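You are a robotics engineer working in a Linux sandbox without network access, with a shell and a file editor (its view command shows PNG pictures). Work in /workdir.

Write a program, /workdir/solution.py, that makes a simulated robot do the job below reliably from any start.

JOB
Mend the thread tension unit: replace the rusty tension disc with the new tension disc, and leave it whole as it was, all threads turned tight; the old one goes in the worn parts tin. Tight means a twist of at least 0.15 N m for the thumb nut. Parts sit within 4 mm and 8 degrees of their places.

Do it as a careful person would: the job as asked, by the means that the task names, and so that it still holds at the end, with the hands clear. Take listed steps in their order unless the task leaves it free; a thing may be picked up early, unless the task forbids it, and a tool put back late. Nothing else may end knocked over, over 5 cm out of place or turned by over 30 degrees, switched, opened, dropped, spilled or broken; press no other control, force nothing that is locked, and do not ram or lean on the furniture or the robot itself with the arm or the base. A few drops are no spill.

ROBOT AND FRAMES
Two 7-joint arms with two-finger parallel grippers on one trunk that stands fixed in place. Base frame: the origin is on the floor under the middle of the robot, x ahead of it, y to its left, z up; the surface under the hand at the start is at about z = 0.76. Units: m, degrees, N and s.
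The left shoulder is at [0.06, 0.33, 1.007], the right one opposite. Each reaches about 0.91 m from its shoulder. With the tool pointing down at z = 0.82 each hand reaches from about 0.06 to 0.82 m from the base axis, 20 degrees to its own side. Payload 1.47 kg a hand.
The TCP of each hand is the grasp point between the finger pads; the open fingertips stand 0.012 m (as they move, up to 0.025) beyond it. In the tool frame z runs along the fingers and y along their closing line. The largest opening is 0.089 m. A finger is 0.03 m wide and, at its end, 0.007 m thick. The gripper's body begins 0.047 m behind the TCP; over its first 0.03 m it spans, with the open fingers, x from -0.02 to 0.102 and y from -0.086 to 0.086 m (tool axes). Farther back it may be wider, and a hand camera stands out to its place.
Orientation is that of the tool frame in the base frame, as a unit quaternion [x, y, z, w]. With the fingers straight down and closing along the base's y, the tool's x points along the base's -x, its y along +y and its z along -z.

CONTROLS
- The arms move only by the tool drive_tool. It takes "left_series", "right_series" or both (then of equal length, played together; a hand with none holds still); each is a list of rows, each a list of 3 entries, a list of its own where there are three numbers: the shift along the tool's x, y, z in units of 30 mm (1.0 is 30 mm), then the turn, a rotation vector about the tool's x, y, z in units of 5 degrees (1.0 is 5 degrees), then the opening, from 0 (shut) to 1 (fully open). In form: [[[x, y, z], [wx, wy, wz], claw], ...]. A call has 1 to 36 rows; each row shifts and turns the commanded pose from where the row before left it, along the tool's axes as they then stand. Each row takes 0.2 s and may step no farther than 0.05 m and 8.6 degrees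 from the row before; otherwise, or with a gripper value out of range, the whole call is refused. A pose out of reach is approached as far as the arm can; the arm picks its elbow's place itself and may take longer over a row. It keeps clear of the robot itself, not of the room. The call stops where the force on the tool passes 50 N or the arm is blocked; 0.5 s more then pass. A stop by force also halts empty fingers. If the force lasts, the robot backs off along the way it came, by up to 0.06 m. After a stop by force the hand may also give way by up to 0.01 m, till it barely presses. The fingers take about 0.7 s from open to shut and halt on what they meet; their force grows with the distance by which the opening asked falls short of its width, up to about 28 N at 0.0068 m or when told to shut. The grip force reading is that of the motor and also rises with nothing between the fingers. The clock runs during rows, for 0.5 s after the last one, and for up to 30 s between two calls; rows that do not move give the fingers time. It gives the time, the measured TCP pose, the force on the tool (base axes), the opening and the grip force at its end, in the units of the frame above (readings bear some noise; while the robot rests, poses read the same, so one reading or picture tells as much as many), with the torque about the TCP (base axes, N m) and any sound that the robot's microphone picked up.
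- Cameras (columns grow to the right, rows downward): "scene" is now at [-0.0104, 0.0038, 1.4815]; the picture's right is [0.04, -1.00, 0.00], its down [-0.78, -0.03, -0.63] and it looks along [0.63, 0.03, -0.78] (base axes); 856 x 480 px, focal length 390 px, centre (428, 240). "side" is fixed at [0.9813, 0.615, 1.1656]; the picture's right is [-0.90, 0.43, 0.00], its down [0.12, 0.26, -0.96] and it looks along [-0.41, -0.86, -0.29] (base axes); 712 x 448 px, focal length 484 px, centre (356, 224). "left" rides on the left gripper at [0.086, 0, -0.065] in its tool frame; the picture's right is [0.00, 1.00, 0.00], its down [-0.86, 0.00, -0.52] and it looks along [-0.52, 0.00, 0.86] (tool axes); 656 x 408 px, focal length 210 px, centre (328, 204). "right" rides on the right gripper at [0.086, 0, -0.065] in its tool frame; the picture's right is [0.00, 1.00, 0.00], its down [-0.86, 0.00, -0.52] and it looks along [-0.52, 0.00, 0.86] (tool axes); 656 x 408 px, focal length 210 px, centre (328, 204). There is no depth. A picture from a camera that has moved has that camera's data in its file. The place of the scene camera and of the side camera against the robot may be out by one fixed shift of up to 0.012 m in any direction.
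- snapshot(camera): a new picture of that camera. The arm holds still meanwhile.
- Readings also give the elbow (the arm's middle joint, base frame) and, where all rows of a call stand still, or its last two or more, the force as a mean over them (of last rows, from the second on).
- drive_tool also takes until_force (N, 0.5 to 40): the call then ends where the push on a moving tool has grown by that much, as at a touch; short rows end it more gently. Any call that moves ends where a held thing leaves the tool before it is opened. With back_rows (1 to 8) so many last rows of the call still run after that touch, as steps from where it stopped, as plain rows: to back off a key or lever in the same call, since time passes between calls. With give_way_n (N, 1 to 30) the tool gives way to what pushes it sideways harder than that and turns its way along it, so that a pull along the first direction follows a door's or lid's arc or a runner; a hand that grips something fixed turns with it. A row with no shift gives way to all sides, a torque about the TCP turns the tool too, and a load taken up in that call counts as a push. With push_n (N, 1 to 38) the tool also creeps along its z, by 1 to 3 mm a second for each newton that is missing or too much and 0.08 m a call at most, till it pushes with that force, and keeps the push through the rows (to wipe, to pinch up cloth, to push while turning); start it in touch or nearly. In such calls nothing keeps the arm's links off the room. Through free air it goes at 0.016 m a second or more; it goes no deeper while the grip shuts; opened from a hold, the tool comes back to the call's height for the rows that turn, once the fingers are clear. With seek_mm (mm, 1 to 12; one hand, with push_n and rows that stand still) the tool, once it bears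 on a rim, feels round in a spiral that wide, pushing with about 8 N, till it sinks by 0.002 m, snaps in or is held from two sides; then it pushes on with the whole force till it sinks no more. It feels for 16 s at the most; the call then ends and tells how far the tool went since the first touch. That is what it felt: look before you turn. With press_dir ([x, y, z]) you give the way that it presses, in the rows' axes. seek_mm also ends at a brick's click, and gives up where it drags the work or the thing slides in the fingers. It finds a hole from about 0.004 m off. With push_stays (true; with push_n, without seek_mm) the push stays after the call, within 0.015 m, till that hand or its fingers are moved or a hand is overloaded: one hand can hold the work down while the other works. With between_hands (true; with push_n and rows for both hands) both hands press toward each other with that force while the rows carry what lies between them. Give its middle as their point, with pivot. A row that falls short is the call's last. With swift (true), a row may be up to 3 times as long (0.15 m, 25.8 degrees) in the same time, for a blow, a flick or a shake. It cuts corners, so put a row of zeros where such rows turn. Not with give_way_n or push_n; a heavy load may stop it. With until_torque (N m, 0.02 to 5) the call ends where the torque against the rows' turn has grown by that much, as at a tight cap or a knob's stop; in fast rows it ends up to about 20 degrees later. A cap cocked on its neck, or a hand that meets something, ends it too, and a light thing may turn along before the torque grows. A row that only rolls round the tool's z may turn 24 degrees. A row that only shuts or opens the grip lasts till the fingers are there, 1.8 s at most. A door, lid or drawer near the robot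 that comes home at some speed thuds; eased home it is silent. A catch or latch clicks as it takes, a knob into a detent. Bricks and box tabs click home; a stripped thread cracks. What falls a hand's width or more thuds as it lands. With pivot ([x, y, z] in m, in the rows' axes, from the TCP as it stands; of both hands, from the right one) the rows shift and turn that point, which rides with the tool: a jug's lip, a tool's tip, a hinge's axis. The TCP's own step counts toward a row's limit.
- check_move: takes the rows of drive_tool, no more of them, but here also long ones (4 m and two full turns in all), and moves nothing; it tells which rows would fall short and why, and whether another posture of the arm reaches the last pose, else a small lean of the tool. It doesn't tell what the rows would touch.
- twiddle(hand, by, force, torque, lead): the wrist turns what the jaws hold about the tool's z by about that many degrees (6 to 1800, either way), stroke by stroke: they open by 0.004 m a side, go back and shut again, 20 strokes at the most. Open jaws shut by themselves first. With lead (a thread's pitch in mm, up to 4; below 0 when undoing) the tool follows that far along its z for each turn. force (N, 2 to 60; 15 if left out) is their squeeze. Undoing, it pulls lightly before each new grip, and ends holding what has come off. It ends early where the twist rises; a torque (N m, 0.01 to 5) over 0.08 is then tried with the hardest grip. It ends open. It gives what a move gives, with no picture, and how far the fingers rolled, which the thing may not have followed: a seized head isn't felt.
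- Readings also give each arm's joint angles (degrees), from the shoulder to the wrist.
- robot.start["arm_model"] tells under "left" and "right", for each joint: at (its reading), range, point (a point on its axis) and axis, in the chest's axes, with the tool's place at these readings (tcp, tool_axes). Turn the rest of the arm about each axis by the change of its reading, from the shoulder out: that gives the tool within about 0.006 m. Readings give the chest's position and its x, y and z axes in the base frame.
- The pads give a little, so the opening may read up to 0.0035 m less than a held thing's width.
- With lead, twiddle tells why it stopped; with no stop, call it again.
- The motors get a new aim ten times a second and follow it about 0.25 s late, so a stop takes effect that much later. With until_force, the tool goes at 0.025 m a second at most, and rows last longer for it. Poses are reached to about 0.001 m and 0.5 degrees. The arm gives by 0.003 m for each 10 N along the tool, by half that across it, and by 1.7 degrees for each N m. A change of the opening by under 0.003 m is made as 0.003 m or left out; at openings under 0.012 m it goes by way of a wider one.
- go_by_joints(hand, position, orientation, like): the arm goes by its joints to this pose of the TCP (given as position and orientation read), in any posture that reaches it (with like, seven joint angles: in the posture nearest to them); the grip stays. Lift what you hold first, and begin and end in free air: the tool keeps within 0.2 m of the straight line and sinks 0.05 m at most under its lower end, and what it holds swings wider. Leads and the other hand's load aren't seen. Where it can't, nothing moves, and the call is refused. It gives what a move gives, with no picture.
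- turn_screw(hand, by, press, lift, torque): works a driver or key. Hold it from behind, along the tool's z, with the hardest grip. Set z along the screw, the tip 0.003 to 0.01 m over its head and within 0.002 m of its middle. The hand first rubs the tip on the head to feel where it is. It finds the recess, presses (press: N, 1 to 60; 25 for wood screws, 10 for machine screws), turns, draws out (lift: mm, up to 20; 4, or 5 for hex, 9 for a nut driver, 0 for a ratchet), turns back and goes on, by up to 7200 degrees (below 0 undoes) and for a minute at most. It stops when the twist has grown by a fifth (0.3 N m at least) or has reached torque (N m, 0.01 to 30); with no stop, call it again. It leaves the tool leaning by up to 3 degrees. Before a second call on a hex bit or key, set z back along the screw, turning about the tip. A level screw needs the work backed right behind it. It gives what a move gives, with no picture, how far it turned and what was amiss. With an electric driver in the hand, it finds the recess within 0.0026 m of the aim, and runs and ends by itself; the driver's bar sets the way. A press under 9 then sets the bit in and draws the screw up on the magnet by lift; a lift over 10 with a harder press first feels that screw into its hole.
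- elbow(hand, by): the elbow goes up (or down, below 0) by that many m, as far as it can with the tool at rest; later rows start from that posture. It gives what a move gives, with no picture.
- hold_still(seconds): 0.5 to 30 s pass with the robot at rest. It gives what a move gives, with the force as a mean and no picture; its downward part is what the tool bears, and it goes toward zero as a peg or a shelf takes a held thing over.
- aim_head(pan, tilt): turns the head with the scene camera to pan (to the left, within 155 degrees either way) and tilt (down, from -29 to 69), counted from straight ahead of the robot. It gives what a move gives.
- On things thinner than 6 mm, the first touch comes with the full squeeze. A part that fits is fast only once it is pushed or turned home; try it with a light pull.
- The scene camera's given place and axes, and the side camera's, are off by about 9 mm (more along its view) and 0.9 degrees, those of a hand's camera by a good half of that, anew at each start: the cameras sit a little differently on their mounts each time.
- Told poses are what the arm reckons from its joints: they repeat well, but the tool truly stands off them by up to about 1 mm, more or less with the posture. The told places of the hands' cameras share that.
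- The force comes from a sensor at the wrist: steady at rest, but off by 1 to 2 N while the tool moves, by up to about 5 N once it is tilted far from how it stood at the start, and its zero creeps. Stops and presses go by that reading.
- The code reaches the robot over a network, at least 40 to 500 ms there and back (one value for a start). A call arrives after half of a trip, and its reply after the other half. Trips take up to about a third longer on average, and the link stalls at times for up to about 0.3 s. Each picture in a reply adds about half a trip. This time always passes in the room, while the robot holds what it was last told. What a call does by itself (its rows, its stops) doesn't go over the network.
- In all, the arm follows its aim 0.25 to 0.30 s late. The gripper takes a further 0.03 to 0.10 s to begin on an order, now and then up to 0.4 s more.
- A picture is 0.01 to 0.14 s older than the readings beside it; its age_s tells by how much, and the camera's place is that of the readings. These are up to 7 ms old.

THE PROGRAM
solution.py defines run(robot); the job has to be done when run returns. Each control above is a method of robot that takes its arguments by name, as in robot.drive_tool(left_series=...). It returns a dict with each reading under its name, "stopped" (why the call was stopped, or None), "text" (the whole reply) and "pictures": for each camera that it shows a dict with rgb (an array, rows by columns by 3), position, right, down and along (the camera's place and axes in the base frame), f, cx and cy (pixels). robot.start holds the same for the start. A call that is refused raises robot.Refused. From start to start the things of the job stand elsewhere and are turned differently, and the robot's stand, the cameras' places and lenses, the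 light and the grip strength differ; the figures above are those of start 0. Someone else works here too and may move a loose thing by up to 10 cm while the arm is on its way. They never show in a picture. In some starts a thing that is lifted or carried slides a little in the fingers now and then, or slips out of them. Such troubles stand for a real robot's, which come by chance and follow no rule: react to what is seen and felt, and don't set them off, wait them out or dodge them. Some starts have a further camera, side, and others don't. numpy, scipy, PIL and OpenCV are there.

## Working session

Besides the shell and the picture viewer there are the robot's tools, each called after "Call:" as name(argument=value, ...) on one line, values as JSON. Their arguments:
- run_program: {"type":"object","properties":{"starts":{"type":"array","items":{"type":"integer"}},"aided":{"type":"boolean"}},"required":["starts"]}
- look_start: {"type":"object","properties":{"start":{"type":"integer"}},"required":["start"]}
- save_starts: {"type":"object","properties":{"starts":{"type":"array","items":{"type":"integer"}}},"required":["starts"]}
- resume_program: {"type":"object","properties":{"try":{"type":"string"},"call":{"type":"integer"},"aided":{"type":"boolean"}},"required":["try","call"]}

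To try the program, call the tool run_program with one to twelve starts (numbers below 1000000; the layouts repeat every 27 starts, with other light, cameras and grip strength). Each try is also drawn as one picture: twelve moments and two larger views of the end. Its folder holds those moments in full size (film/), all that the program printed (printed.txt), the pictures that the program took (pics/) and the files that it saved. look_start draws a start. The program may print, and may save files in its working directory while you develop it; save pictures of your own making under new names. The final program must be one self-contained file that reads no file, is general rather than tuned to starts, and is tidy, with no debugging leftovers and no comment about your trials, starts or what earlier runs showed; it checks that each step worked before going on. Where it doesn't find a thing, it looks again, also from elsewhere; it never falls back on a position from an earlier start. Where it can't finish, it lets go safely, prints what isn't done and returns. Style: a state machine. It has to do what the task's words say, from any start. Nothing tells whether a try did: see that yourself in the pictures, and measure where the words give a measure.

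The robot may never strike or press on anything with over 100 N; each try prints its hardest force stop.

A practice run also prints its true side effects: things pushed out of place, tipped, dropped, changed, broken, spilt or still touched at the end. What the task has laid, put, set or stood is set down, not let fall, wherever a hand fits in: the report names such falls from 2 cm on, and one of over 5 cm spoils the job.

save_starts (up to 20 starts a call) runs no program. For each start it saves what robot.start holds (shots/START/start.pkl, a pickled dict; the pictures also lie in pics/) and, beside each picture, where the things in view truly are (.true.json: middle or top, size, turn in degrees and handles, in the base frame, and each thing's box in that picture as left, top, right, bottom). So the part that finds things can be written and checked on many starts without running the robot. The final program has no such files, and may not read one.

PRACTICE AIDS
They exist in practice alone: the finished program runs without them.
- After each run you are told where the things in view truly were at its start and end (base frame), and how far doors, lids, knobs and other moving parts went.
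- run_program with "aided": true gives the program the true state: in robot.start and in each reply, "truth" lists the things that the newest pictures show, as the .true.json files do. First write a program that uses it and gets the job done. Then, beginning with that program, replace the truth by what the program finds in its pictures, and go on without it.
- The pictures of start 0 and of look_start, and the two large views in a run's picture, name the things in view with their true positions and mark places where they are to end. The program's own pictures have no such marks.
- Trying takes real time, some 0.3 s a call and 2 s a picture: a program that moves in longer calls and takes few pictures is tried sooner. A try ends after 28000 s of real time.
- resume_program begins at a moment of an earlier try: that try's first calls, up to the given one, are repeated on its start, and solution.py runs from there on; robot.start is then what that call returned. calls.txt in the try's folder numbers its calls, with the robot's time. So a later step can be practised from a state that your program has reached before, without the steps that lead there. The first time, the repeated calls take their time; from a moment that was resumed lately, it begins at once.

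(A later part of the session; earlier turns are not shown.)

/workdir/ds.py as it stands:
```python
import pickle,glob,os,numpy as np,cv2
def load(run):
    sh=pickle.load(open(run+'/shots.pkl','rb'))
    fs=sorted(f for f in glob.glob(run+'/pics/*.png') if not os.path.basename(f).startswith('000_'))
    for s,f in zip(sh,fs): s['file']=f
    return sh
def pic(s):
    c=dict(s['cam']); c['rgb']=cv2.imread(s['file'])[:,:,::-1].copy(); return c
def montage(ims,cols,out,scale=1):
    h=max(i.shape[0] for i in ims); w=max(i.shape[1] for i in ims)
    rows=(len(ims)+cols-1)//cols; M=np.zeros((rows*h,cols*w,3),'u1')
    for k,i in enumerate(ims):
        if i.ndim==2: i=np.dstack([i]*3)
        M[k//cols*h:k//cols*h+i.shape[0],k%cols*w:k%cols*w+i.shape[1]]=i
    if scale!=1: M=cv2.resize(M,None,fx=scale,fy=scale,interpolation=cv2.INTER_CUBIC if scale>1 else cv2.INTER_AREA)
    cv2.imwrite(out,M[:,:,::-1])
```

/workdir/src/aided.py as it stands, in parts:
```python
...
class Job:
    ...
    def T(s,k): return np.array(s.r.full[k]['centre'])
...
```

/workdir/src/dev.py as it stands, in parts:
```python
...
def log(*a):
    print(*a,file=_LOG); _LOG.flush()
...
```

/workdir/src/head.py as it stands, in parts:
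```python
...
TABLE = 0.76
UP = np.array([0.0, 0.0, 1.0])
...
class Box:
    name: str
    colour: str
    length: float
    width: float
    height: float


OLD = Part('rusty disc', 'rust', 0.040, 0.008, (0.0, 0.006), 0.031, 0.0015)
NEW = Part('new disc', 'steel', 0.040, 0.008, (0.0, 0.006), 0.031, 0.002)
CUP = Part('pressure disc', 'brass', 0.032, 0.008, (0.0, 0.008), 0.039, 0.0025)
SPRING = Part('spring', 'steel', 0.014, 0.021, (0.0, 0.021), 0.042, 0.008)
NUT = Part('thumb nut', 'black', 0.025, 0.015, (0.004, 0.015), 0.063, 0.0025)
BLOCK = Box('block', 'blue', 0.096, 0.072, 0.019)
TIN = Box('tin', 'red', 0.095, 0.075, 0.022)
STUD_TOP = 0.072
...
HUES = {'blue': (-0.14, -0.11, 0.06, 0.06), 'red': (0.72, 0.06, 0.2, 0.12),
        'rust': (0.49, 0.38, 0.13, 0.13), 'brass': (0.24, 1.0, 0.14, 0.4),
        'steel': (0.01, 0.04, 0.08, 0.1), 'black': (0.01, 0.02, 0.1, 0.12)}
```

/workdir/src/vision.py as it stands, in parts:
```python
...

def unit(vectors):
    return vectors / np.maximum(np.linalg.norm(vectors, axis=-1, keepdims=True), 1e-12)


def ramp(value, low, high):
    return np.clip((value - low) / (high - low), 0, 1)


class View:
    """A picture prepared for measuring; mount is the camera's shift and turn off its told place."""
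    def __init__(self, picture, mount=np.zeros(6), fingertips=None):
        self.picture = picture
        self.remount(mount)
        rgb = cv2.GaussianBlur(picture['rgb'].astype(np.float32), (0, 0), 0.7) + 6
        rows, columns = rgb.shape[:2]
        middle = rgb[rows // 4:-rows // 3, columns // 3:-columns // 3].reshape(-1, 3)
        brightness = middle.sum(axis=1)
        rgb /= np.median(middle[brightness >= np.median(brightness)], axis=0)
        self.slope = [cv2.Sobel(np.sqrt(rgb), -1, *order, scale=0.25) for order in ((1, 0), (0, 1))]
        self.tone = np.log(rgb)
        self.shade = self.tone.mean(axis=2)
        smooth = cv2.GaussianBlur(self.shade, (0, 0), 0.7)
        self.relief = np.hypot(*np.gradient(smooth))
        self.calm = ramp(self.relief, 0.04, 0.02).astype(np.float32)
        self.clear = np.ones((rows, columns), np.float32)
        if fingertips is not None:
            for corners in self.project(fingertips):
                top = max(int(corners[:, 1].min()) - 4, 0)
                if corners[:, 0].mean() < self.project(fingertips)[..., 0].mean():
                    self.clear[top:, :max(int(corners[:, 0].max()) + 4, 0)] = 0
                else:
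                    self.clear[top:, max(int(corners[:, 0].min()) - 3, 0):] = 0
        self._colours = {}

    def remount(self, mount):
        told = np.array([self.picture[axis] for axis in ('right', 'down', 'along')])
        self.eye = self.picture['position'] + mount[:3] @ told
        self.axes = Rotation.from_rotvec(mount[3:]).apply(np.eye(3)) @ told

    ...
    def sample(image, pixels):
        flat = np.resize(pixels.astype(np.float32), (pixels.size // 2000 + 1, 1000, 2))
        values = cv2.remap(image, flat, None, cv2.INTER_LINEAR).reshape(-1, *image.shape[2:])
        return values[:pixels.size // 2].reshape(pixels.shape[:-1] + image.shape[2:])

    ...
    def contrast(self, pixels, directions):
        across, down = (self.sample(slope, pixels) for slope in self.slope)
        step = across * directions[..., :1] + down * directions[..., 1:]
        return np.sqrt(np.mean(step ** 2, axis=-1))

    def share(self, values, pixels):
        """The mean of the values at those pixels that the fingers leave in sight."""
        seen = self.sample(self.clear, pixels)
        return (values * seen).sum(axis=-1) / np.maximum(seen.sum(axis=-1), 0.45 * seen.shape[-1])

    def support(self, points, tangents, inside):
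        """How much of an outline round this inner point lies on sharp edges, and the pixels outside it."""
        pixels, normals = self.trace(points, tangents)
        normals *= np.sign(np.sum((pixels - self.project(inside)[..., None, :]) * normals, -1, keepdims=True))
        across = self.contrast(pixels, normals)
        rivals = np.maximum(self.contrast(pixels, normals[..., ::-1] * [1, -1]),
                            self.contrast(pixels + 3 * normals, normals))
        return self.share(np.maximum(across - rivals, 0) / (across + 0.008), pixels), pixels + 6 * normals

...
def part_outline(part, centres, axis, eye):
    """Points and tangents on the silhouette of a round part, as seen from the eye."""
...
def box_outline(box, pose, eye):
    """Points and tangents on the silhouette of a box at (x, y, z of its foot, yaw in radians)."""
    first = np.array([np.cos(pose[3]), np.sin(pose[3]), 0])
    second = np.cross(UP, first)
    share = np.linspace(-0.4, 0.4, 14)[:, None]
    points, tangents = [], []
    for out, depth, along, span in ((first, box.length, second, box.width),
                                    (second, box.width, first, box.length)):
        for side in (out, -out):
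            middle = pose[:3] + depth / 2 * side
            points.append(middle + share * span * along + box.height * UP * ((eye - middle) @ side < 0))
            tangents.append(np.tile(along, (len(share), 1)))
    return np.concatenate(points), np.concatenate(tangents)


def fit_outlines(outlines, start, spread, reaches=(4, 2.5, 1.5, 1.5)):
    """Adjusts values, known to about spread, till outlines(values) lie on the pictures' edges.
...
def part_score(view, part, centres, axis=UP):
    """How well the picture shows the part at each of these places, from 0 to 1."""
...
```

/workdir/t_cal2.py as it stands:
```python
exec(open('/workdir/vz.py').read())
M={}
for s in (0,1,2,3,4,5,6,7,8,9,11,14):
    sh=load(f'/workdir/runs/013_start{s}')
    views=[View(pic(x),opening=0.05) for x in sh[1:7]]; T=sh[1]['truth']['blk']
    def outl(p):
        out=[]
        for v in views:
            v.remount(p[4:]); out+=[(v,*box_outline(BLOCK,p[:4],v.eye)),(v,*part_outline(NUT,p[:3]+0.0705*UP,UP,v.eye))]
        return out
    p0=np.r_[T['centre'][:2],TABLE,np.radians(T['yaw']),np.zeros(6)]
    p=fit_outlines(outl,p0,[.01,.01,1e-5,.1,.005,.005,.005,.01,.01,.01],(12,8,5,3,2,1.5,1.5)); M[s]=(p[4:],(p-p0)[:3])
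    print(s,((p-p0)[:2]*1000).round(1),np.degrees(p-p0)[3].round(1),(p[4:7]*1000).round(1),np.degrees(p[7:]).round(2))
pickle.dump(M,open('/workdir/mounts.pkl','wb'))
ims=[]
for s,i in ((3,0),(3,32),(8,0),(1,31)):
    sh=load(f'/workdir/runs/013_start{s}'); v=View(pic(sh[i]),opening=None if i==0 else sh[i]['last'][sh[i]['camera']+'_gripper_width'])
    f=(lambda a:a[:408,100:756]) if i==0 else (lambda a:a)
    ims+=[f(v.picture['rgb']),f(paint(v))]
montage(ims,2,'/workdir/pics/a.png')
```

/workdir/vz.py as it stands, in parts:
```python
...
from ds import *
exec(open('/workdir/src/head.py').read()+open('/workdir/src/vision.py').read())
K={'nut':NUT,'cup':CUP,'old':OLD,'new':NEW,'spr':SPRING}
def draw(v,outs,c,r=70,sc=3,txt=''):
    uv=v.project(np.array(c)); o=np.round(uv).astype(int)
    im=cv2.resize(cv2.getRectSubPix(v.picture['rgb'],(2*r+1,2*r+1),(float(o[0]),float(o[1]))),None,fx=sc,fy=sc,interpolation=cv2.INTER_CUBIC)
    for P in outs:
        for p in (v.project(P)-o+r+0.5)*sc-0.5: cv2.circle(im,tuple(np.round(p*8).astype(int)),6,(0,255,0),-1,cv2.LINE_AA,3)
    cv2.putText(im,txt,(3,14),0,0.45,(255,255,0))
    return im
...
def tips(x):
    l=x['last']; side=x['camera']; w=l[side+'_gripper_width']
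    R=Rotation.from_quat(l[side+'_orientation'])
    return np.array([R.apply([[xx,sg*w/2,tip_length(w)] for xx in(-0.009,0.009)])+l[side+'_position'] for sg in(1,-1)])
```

View /workdir/pics/a.png

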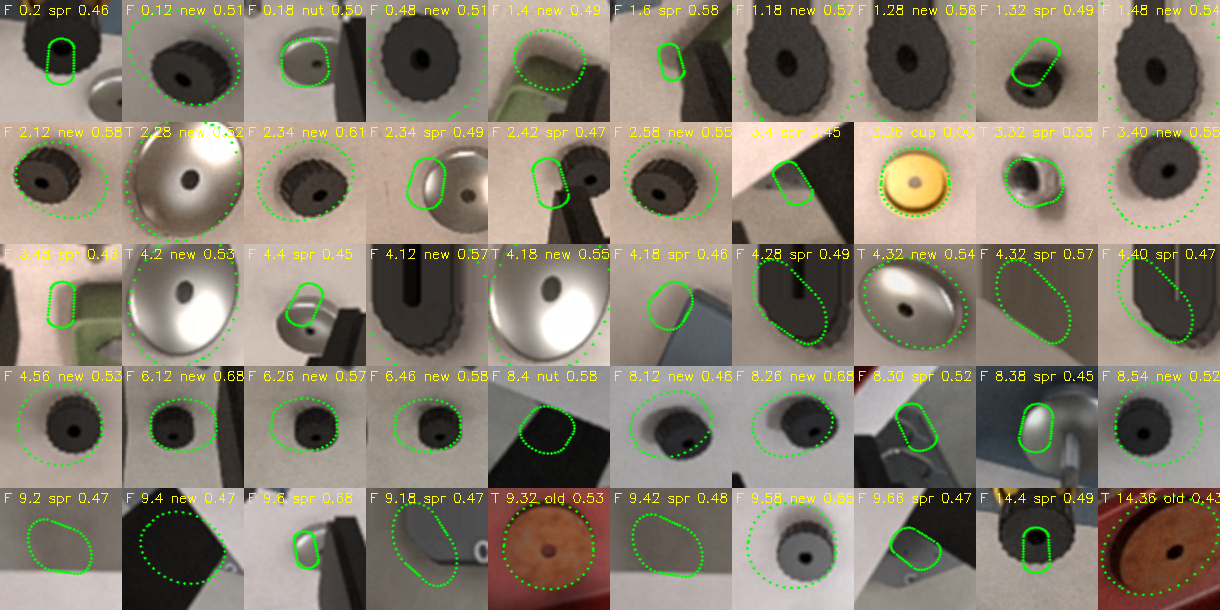

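```bash
cd /workdir; cat > t_dim.py <<'EOF'
exec(open('/workdir/vz.py').read())
M=pickle.load(open('/workdir/mounts.pkl','rb'))
from dataclasses import replace
for k,P in K.items():
  res=[]
  for s in (0,1,2,3,4,6,8,9,14):
    sh=load(f'/workdir/runs/013_start{s}'); m,off=M[s]; V=[]; p0=None
    for i,x in enumerate(sh[1:]):
        l=x['last']; side=x['camera']; tcp=np.array(l[side+'_position']); p=np.array(x['truth'][k]['centre'])+off
        if l[side+'_gripper_force']>8 or p[2]>0.775 or np.hypot(*(p-tcp)[:2])>0.02: continue
        if p0 is not None and np.linalg.norm(p-p0)>0.002: continue
        p0=p; V.append(View(pic(x),m,tips(x)))
    if len(V)<2: continue
    p0[2]=TABLE+P.height/2+(0.004 if k=='old' else 0)
    def outl(q):
        out=[]
        for v in V:
            pts,t=part_outline(P,np.r_[q[:2],p0[2]],UP,v.eye); c=np.r_[q[:2],p0[2]]
            d=pts-c; sh_=(d[:,2]+P.height/2-P.rim[0])/(P.rim[1]-P.rim[0])
            out.append((v,c+d*[q[2],q[2],1]+UP*(q[3]*(1-sh_)+q[4]*sh_)[:,None],t))
        return out
    q=fit_outlines(outl,[p0[0],p0[1],1,0,0],[.0004,.0004,.1,.003,.003],(3,2,1.5,1.5))
    res.append([*(q[:2]-p0[:2])*1000,q[2]*P.diameter*1000,(q[3]+P.rim[0])*1000,(q[4]+P.rim[1])*1000,len(V)])
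  if res: print(k,len(res),np.mean(res,0).round(1),np.std(res,0).round(1))
EOF
python3 t_dim.py
```

```text
nut 9 [-1.2  0.4 24.8  6.9 16.7  5. ] [0.7 0.8 0.3 1.1 1.  0. ]
cup 9 [-1.7  0.6 29.2  4.  11.9  5. ] [0.9 1.3 0.4 0.9 0.6 0. ]
new 9 [-1.1  0.8 39.2  2.8 10.4  3. ] [0.9 1.1 0.3 0.5 0.5 0. ]
spr 9 [-1.4  0.8 13.1  4.  23.7  5. ] [1.2 1.5 0.6 3.6 1.1 0. ]
```

```bash
cd /workdir; python3 - <<'EOF'
s=open('/workdir/src/vision.py').read()
s=s.replace("self.share(np.maximum(across - rivals, 0) / (across + 0.008), pixels)","self.share(ramp(across - rivals, 0.003, 0.02), pixels)")
open('/workdir/src/vision.py','w').write(s)
s=open('/workdir/src/head.py').read()
s=s.replace("'brass': (0.24, 1.0, 0.14, 0.4)","'brass': (0.19, 0.88, 0.17, 0.48)")
open('/workdir/src/head.py','w').write(s)
EOF
cat > t_err.py <<'EOF'
exec(open('/workdir/vz.py').read())
M=pickle.load(open('/workdir/mounts.pkl','rb'))
from collections import defaultdict
R=defaultdict(list); ims={}
for s in (0,1,2,3,4,6,8,9,14):
    sh=load(f'/workdir/runs/013_start{s}'); m,off=M[s]
    for i,x in enumerate(sh):
        if i<2: continue
        l=x['last']; side=x['camera']; tcp=np.array(l[side+'_position']); Rt=Rotation.from_quat(l[side+'_orientation']); v=None
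        if Rt.apply([0,0,1])[2]>-0.99: continue
        for k,P in K.items():
            p=np.array(x['truth'][k]['centre'])+off
            if np.hypot(*(p-tcp)[:2])>0.01: continue
            held=l[side+'_gripper_force']>8 and abs(tcp[2]-0.022-p[2])<0.005
            if held and tcp[2]>0.86: tag=k+' held'; 
            elif l[side+'_gripper_force']<8 and p[2]<0.775: tag=k+' table %.2f'%(0.87 if tcp[2]>0.85 else 0.82 if tcp[2]>0.81 else 0.79); p[2]=TABLE+P.height/2+(0.004 if k=='old' else 0)
            else: continue
            v=v or View(pic(x),m,tips(x))
            q=fit_outlines(lambda q:[(v,*part_outline(P,q,UP,v.eye))],p,[.003,.003,1e-5],(3,2,1.5))
            R[tag].append([*Rt.inv().apply(q-p)[:2]*1000,part_score(v,P,q)])
            if s==1 and tag[-2:] in('ld','82'): ims[tag]=draw(v,[part_outline(P,q,UP,v.eye)[0]],q,42,3,tag)
        if 'take' in x['tag'] or 'fit' in x['tag']:
            if tcp[2]<0.86: continue
            v=v or View(pic(x),m,tips(x)); T=x['truth']['blk']; p=np.r_[np.array(T['centre'])[:2]+off[:2],TABLE,np.radians(T['yaw'])]
            q=fit_outlines(lambda q:[(v,*box_outline(BLOCK,q,v.eye))],p,[.003,.003,1e-5,.05],(3,2,1.5))
            R['blk held' if l[side+'_gripper_force']>8 else 'blk'].append([*Rt.inv().apply((q-p)[:3])[:2]*1000,v.support(*box_outline(BLOCK,q,v.eye),q[:3]+0.01*UP)[0]])
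for k in sorted(R): A=np.array(R[k]); print('%-16s'%k,len(A),A.mean(0).round(2),A.std(0).round(2),'min score %.2f'%A[:,2].min())
montage([ims[k] for k in sorted(ims)],5,'/workdir/pics/a.png')
EOF
python3 t_err.py
```

```text
blk              54 [ 0.13 -0.29  0.96] [0.39 0.48 0.02] min score 0.92
blk held         67 [ 0.12 -0.26  0.93] [0.35 0.48 0.05] min score 0.80
cup held         39 [-2.04  0.11  0.73] [0.61 0.56 0.1 ] min score 0.55
cup table 0.79   18 [-1.72  0.08  0.58] [0.6  0.34 0.14] min score 0.37
cup table 0.82   9 [-1.21 -0.12  0.7 ] [0.52 0.44 0.09] min score 0.55
cup table 0.87   18 [-0.37 -0.09  0.84] [0.71 0.63 0.06] min score 0.68
new held         19 [-0.89  0.    0.54] [0.64 0.36 0.1 ] min score 0.34
new table 0.79   9 [-0.98  0.03  0.51] [0.61 0.46 0.08] min score 0.34
new table 0.82   9 [-0.99 -0.1   0.74] [0.39 0.62 0.13] min score 0.45
new table 0.87   9 [-0.45 -0.07  0.83] [0.58 0.4  0.06] min score 0.75
nut held         36 [-1.65  0.06  0.72] [0.58 0.61 0.13] min score 0.41
nut table 0.79   18 [-1.21 -0.35  0.64] [0.64 0.53 0.1 ] min score 0.49
nut table 0.82   9 [-0.09 -0.33  0.79] [0.72 0.45 0.03] min score 0.72
nut table 0.87   18 [ 0.37 -0.32  0.86] [0.55 0.66 0.04] min score 0.79
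old held         17 [-1.33 -0.1   0.52] [0.58 0.62 0.13] min score 0.30
old table 0.87   8 [ 0.11 -0.18  0.7 ] [0.43 0.63 0.03] min score 0.64
spr held         36 [-1.14  0.01  0.52] [0.68 1.42 0.14] min score 0.28
spr table 0.79   18 [-1.15 -0.07  0.64] [0.86 0.6  0.1 ] min score 0.43
spr table 0.82   9 [-0.29 -0.32  0.81] [0.51 0.48 0.05] min score 0.74
spr table 0.87   18 [ 0.46 -0.38  0.79] [0.66 0.42 0.07] min score 0.67
```

View /workdir/pics/a.png

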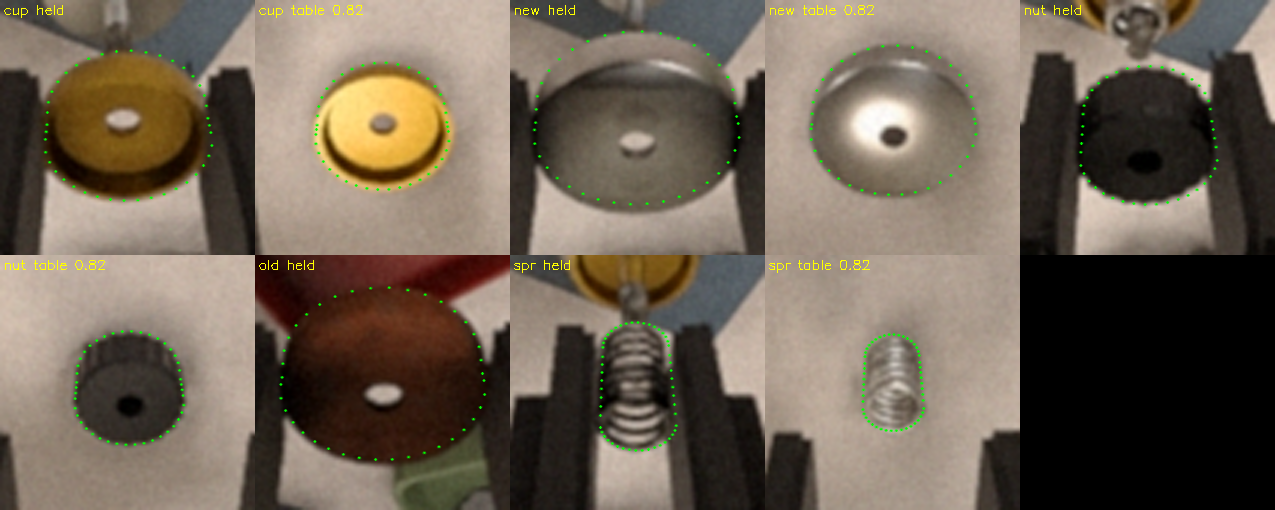

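```bash
cd /workdir; cat > t_joint.py <<'EOF'
exec(open('/workdir/vz.py').read())
M=pickle.load(open('/workdir/mounts.pkl','rb'))
out=[]
def scaled(P,c,eye,q):
    pts,t=part_outline(P,c,UP,eye); d=pts-c; s_=(d[:,2]+P.height/2-P.rim[0])/(P.rim[1]-P.rim[0])
    return c+d*[1+q[0]/P.diameter,1+q[0]/P.diameter,1]+UP*(q[1]*(1-s_)+q[2]*s_)[:,None],t
for s in (0,1,2,3,4,6,8,9,14):
    sh=load(f'/workdir/runs/013_start{s}'); m,off=M[s]
    views=[View(pic(x),m,tips(x)) for x in sh[1:8]]; T=sh[1]['truth']['blk']
    tv=[View(pic(x),m,tips(x)) for x in (sh[10],sh[11])]; pn=np.array(sh[11]['truth']['nut']['centre'])+off
    def outl(p):
        o=[]; B=Box('b','blue',*p[10:13])
        for v in views:
            v.remount(p[4:10]); o+=[(v,*box_outline(B,p[:4],v.eye)),(v,*scaled(NUT,p[:3]+0.0705*UP,v.eye,p[13:16]))]
        for v in tv:
            v.remount(p[4:10]); o+=[(v,*scaled(NUT,np.r_[p[16:18],TABLE+0.0075],v.eye,p[13:16]))]
        return o
    p0=np.r_[np.array(T['centre'][:2])+off[:2],TABLE,np.radians(T['yaw']),m,.096,.072,.019,0,0,0,pn[:2]]
    p=fit_outlines(outl,p0,[.01,.01,1e-5,.1,.005,.005,.005,.01,.01,.01,.002,.002,.002,.002,.002,.002,.003,.003],(3,2,1.5,1.5,1.5))
    out.append(np.r_[(p-p0)[4:7]*1000,p[10:16]*1000]); print(s,out[-1].round(1))
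print(np.mean(out,0).round(1),np.std(out,0).round(1))
EOF
python3 t_joint.py
```

```text
0 [ 0.3 -2.   6.4 95.7 71.6 14.3 -0.6 -3.4 -4.5]
1 [-0.1 -2.2  7.2 95.3 71.2 14.4 -0.6 -3.7 -5.2]
2 [-0.5 -1.5  6.6 95.2 71.4 14.6 -0.4 -2.6 -4.3]
3 [-0.2 -1.6  6.7 94.4 70.2 17.2 -0.8 -2.2 -3.4]
4 [ 0.7 -1.9  7.2 95.2 70.9 15.1 -0.3 -3.  -4.7]
6 [-0.3 -0.6  4.8 95.4 71.4 16.2 -0.3 -1.6 -3.2]
8 [ 0.9 -0.3  6.6 93.9 69.3 18.3 -0.6 -0.8 -2.7]
9 [-0.4 -0.3  6.3 94.7 70.9 16.  -0.8 -1.1 -3. ]
14 [-1.1 -0.4  6.  95.  70.9 16.1 -0.4 -2.1 -3.5]
[-0.1 -1.2  6.4 95.  70.9 15.8 -0.5 -2.3 -3.8] [0.6 0.8 0.7 0.5 0.7 1.3 0.2 0.9 0.8]
```

```bash
cd /workdir; sed -i 's/\[.01,.01,1e-5,.1,.005,.005,.005,.01,.01,.01,.002,.002,.002,.002,.002,.002,.003,.003\]/[.01,.01,.005,.1,.005,.005,.005,.01,.01,.01,.002,.002,.005,.002,.002,1e-5,.003,.003]/; s/scaled(NUT,p\[:3\]+0.0705\*UP/scaled(NUT,np.r_[p[:2],TABLE+0.0705]/; s/p\[10:16\]\*1000\])/p[10:16]*1000,(p[2]-TABLE)*1000])/' t_joint.py; python3 t_joint.py
```

```text
0 [ 0.3  0.4  2.5 95.8 71.7 14.1 -0.6  1.1 -0.   4.6]
1 [-0.1  0.5  2.8 95.4 71.2 14.1 -0.6  1.5 -0.   5.3]
2 [-0.6  0.7  2.9 95.2 71.5 14.3 -0.4  1.6 -0.   4.4]
3 [-0.2  0.1  3.8 94.4 70.3 16.8 -0.8  1.2 -0.   3.7]
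4 [ 0.8  0.4  3.1 95.2 71.  14.7 -0.3  1.7 -0.   5. ]
6 [-0.4  1.1  2.1 95.4 71.5 16.1 -0.3  1.6 -0.   3.3]
8 [ 0.9  1.1  4.3 93.9 69.4 17.9 -0.6  1.8 -0.   3. ]
9 [-0.5  1.3  3.8 94.7 71.  15.4 -0.8  1.9 -0.   3.5]
14 [-1.1  1.5  3.  95.  71.  15.8 -0.4  1.4 -0.   3.7]
[-0.1  0.8  3.2 95.  70.9 15.5 -0.5  1.5 -0.   4.1] [0.6 0.4 0.7 0.5 0.7 1.2 0.2 0.3 0.  0.8]
```

```bash
cd /workdir; python3 - <<'EOF'
s=open('/workdir/src/head.py').read()
s=s.replace("""    width: float
    height: float
""","""    width: float
    rim: tuple
""").replace("0.096, 0.072, 0.019)","0.095, 0.071, (0.004, 0.0196))").replace("0.095, 0.075, 0.022)","0.095, 0.075, (0.002, 0.022))")
s=s.replace("0.025, 0.015, (0.004, 0.015)","0.0245, 0.015, (0.0055, 0.015)").replace("(0.0, 0.006)","(0.0, 0.008)")
open('/workdir/src/head.py','w').write(s)
s=open('/workdir/src/vision.py').read()
s=s.replace("box.height * UP * ((eye - middle) @ side < 0))","box.rim[int((eye - middle) @ side < 0)] * UP)")
open('/workdir/src/vision.py','w').write(s)
s=open('/workdir/t_cal2.py').read()
s=s[:s.index('ims=[]')].replace("[View(pic(x),opening=0.05) for x in sh[1:7]]","[View(pic(x)) for x in sh[1:7]]")
open('/workdir/t_cal2.py','w').write(s)
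EOF
python3 t_cal2.py; python3 t_dim.py; python3 t_err.py
```

```text
0 [-0.9 -0. ] 0.3 [ 4.5 -3.9 10.9] [ 0.17 -0.07  0.14]
1 [-0.   0.9] 0.1 [-3.2  1.8 -1. ] [ 0.02 -0.12  0.17]
2 [ 0.1 -0.8] 0.3 [2.7 3.2 8.1] [ 0.13 -0.07  0.26]
3 [-0.4 -0.3] -0.0 [-1.1 -5.1 -2.5] [ 0.14 -0.14 -0.09]
4 [ 0.2 -1.2] -0.1 [-1.8  5.1 -2.1] [0.87 0.42 0.53]
5 [0.6 0.9] -0.1 [-5.2  4.3 -7.9] [ 0.49 -0.31  0.15]
6 [-0.7  0.7] 0.1 [-2.3 -2.9 -0.4] [ 0.32 -0.24  0.24]
7 [-0.  -0.2] -0.9 [ 5.  -3.1  1.1] [0.39 0.34 0.17]
8 [1.6 1.2] 0.4 [ 1.6  2.6 -0.7] [-0.14  0.08 -0.01]
9 [-1.1  0.8] -1.6 [6.6 5.  4.4] [ 0.37 -0.22  1.65]
11 [-0.7  0.6] 0.0 [5.8 0.4 0.3] [ 0.02  0.5  -0.33]
14 [ 0.4 -0.1] -0.2 [-4.4 -2.7  9.2] [ 0.5  -0.1  -0.55]
nut 9 [-0.4 -0.1 24.5  5.8 15.5  5. ] [0.5 0.7 0.2 0.4 0.4 0. ]
cup 9 [-0.4  0.1 29.1  2.   9.9  5. ] [0.5 0.7 0.4 1.1 0.5 0. ]
new 9 [-0.2  0.1 39.2  1.2  8.5  3. ] [0.4 0.3 0.3 0.5 0.3 0. ]
spr 9 [-0.4  0.4 13.1  2.4 22.2  5. ] [1.  0.9 0.6 3.3 0.8 0. ]
blk              54 [ 0.17 -0.07  0.97] [0.39 0.52 0.02] min score 0.91
blk held         67 [ 0.14 -0.04  0.93] [0.36 0.49 0.05] min score 0.81
cup held         39 [-0.92 -0.17  0.63] [0.47 0.67 0.09] min score 0.46
cup table 0.79   18 [-0.45 -0.01  0.57] [0.51 0.59 0.11] min score 0.38
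cup table 0.82   9 [-1.96 -0.19  0.69] [0.45 0.42 0.09] min score 0.53
cup table 0.87   18 [-1.19 -0.17  0.84] [0.55 0.55 0.05] min score 0.68
new held         19 [-0.9  -0.02  0.75] [0.54 0.35 0.13] min score 0.46
new table 0.79   9 [-0.87  0.12  0.7 ] [0.7  0.29 0.12] min score 0.44
new table 0.82   9 [-0.6   0.04  0.79] [0.57 0.31 0.14] min score 0.43
new table 0.87   9 [-0.31 -0.05  0.87] [0.48 0.34 0.05] min score 0.78
nut held         36 [-0.52 -0.05  0.76] [0.48 0.51 0.13] min score 0.45
nut table 0.79   18 [-0.18 -0.33  0.66] [0.52 0.51 0.09] min score 0.52
nut table 0.82   9 [ 0.04 -0.3   0.78] [0.64 0.44 0.03] min score 0.72
nut table 0.87   18 [ 0.02 -0.27  0.85] [0.54 0.65 0.04] min score 0.77
old held         17 [-0.87  0.1   0.64] [0.81 0.57 0.13] min score 0.43
old table 0.87   8 [ 0.01 -0.15  0.73] [0.64 0.5  0.03] min score 0.71
spr held         36 [-0.97  0.45  0.52] [0.66 1.16 0.13] min score 0.25
spr table 0.79   18 [-0.41 -0.03  0.64] [0.69 0.63 0.08] min score 0.53
spr table 0.82   9 [-0.55 -0.38  0.8 ] [0.5  0.47 0.05] min score 0.74
spr table 0.87   18 [-0.15 -0.29  0.79] [0.67 0.48 0.06] min score 0.69
```

```bash
cd /workdir; python3 - <<'EOF'
s=open('/workdir/src/head.py').read()
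s=s.replace("0.040, 0.008, (0.0, 0.008)","0.0393, 0.008, (0.001, 0.0085)").replace("0.014, 0.021, (0.0, 0.021)","0.0133, 0.021, (0.001, 0.022)").replace("0.032, 0.008, (0.0, 0.008)","0.0315, 0.008, (0.001, 0.0085)")
open('/workdir/src/head.py','w').write(s)
s=open('/workdir/src/vision.py').read()
s=s.replace("""        self.slope = [cv2.Sobel(np.sqrt(rgb), -1, *order, scale=0.25) for order in ((1, 0), (0, 1))]
""","""        channels = cv2.transform(np.sqrt(rgb), np.array([[1, 1, 1], [5, -5, 0], [0, 5, -5]]) / 3)
        self.slope = [cv2.Sobel(channels, -1, *order, scale=0.25) for order in ((1, 0), (0, 1))]
""").replace("return np.sqrt(np.mean(step ** 2, axis=-1))","return np.linalg.norm(step, axis=-1)")
open('/workdir/src/vision.py','w').write(s)
EOF
python3 t_cal2.py >/dev/null; python3 t_dim.py; python3 t_err.py; python3 t_find.py
```

```text
nut 9 [-0.4 -0.1 24.5  5.9 15.6  5. ] [0.4 0.7 0.2 0.5 0.5 0. ]
cup 9 [-0.4  0.  29.2  2.9 10.   5. ] [0.5 0.6 0.3 0.8 0.6 0. ]
new 9 [-0.3  0.1 39.2  1.4  8.7  3. ] [0.4 0.3 0.3 0.5 0.3 0. ]
spr 9 [-0.7  0.4 13.   3.5 22.6  5. ] [0.6 0.9 0.6 1.7 0.5 0. ]
blk              54 [ 0.2  -0.06  0.97] [0.42 0.52 0.02] min score 0.90
blk held         67 [ 0.14 -0.03  0.93] [0.41 0.48 0.05] min score 0.81
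cup held         39 [-1.43  0.22  0.74] [0.55 0.5  0.1 ] min score 0.56
cup table 0.79   18 [-1.53  0.09  0.58] [0.57 0.38 0.11] min score 0.42
cup table 0.82   9 [-1.51 -0.11  0.69] [0.49 0.4  0.08] min score 0.55
cup table 0.87   18 [-1.32  0.01  0.81] [0.52 0.57 0.04] min score 0.69
new held         19 [-0.11 -0.07  0.77] [0.51 0.42 0.13] min score 0.46
new table 0.79   9 [-0.1   0.1   0.72] [0.61 0.28 0.11] min score 0.50
new table 0.82   9 [-0.03  0.05  0.79] [0.49 0.37 0.14] min score 0.45
new table 0.87   9 [ 0.13 -0.06  0.86] [0.48 0.34 0.05] min score 0.78
nut held         36 [-0.62 -0.07  0.76] [0.5  0.52 0.12] min score 0.46
nut table 0.79   18 [-0.3  -0.35  0.65] [0.54 0.52 0.1 ] min score 0.51
nut table 0.82   9 [ 0.   -0.29  0.78] [0.66 0.44 0.03] min score 0.72
nut table 0.87   18 [ 0.04 -0.26  0.85] [0.56 0.65 0.04] min score 0.77
old held         17 [-0.14 -0.04  0.68] [0.56 0.51 0.11] min score 0.52
old table 0.87   8 [ 0.34 -0.09  0.8 ] [0.59 0.47 0.03] min score 0.77
spr held         36 [-0.5   0.32  0.58] [0.75 0.62 0.12] min score 0.35
spr table 0.79   18 [ 0.1  -0.07  0.64] [0.72 0.63 0.07] min score 0.52
spr table 0.82   9 [ 0.11 -0.25  0.8 ] [0.5  0.47 0.05] min score 0.74
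spr table 0.87   18 [ 0.37 -0.29  0.8 ] [0.61 0.45 0.06] min score 0.70
cup false 15 [0.14 0.14 0.18 0.27 0.28]
cup true 11 [0.73 0.78 0.91 0.96 0.96]
new false 93 [0.3  0.35 0.49 0.7  0.84]
new true 17 [0.62 0.64 0.79 0.94 0.95]
nut false 93 [0.18 0.22 0.35 0.55 0.69]
nut true 23 [0.7  0.72 0.82 0.92 0.93]
old false 8 [0.19 0.19 0.24 0.28 0.29]
old true 7 [0.7  0.72 0.82 0.88 0.88]
spr false 88 [0.42 0.46 0.54 0.69 0.86]
spr true 15 [0.57 0.62 0.81 0.88 0.89]
0.08397111340572959 156
```

View /workdir/pics/a.png

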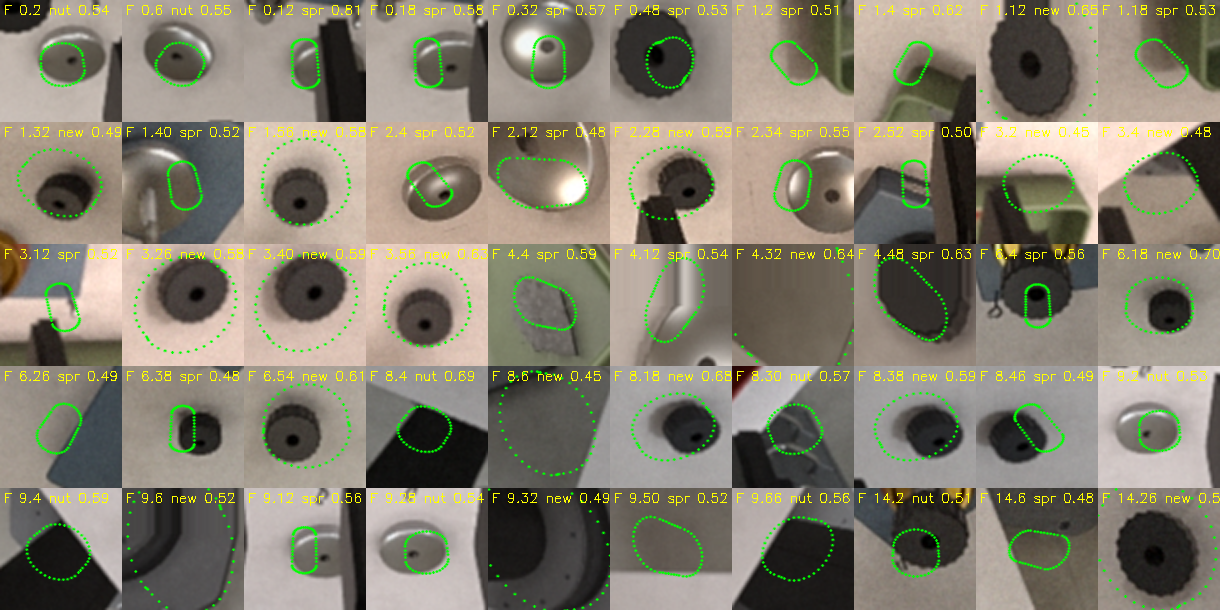

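```bash
cd /workdir; python3 - <<'EOF'
s=open('/workdir/src/head.py').read()
s=s.replace("0.0315, 0.008, (0.001, 0.0085)","0.0305, 0.008, (0.003, 0.0097)").replace("(0.0055, 0.015)","(0.0057, 0.0153)")
open('/workdir/src/head.py','w').write(s)
s=open('/workdir/src/vision.py').read()
s=s.replace("""        return self.share(ramp(across - rivals, 0.003, 0.02), pixels), pixels + 6 * normals
""","""        edge = ramp(across - rivals, 0.004, 0.022)[..., None]
        facing = np.maximum(normals @ SECTORS, 0) ** 4 * self.sample(self.clear, pixels)[..., None]
        sectors = ((edge * facing).sum(axis=-2) + 0.3) / (facing.sum(axis=-2) + 0.6)
        return np.exp(np.log(sectors).mean(axis=-1)), pixels + 6 * normals
""")
s=s.replace("def unit(","SECTORS = np.array([np.cos(np.arange(6) * np.pi / 3), np.sin(np.arange(6) * np.pi / 3)])\n\n\ndef unit(")
s=s.replace("        self.clear = np.ones((rows, columns), np.float32)\n","        self.clear = np.pad(np.ones((rows - 4, columns - 4), np.float32), 2)\n")
open('/workdir/src/vision.py','w').write(s)
s=open('/workdir/t_find.py').read()
s=s.replace("""            tr=[sc""","""            known=[(np.array(x['truth'][j]['centre'])+off,K[j].diameter/2) for j in K if j!=k]+[(np.array(x['truth']['blk']['centre'])+off+[0,0,dz],0.012) for dz in(0,0.015,0.03)]
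            F=[(sc,q) for sc,q in F if np.hypot(*(q-p)[:2])<0.006 or all(np.linalg.norm(np.cross(unit(q-v.eye),cc-v.eye))>r+P.diameter/4 for cc,r in known)]
            tr=[sc""").replace("<0.55","<0.65")
open('/workdir/t_find.py','w').write(s)
EOF
python3 t_err.py | grep -E "cup|nut|0.87|held"; python3 t_find.py
```

```text
blk held         67 [ 0.14 -0.03  0.9 ] [0.41 0.48 0.04] min score 0.79
cup held         39 [0.28 0.03 0.71] [0.63 0.5  0.09] min score 0.52
cup table 0.79   18 [0.31 0.08 0.57] [0.55 0.32 0.11] min score 0.40
cup table 0.82   9 [ 0.14 -0.09  0.7 ] [0.44 0.42 0.08] min score 0.56
cup table 0.87   18 [0.1  0.04 0.82] [0.52 0.59 0.05] min score 0.68
new held         19 [-0.11 -0.07  0.73] [0.51 0.42 0.12] min score 0.43
new table 0.87   9 [ 0.13 -0.06  0.85] [0.48 0.34 0.05] min score 0.75
nut held         36 [-0.35 -0.06  0.71] [0.5  0.53 0.12] min score 0.43
nut table 0.79   18 [-0.01 -0.35  0.63] [0.55 0.51 0.11] min score 0.49
nut table 0.82   9 [ 0.19 -0.29  0.77] [0.66 0.44 0.03] min score 0.71
nut table 0.87   18 [ 0.17 -0.26  0.83] [0.56 0.65 0.04] min score 0.76
old held         17 [-0.14 -0.04  0.64] [0.56 0.51 0.11] min score 0.50
old table 0.87   8 [ 0.34 -0.09  0.79] [0.59 0.47 0.03] min score 0.76
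spr held         36 [-0.5   0.32  0.59] [0.75 0.62 0.12] min score 0.37
spr table 0.87   18 [ 0.37 -0.29  0.77] [0.61 0.45 0.06] min score 0.69
cup false 15 [0.11 0.12 0.17 0.2  0.21]
cup true 11 [0.7  0.76 0.89 0.94 0.95]
new false 75 [0.2  0.26 0.34 0.49 0.62]
new true 17 [0.57 0.61 0.77 0.93 0.93]
nut false 73 [0.13 0.2  0.28 0.45 0.57]
nut true 23 [0.65 0.69 0.81 0.91 0.91]
old false 8 [0.18 0.18 0.21 0.25 0.26]
old true 7 [0.69 0.7  0.8  0.86 0.86]
spr false 65 [0.37 0.37 0.47 0.62 0.64]
spr true 15 [0.56 0.61 0.79 0.85 0.86]
0.09371792291340075 71
```

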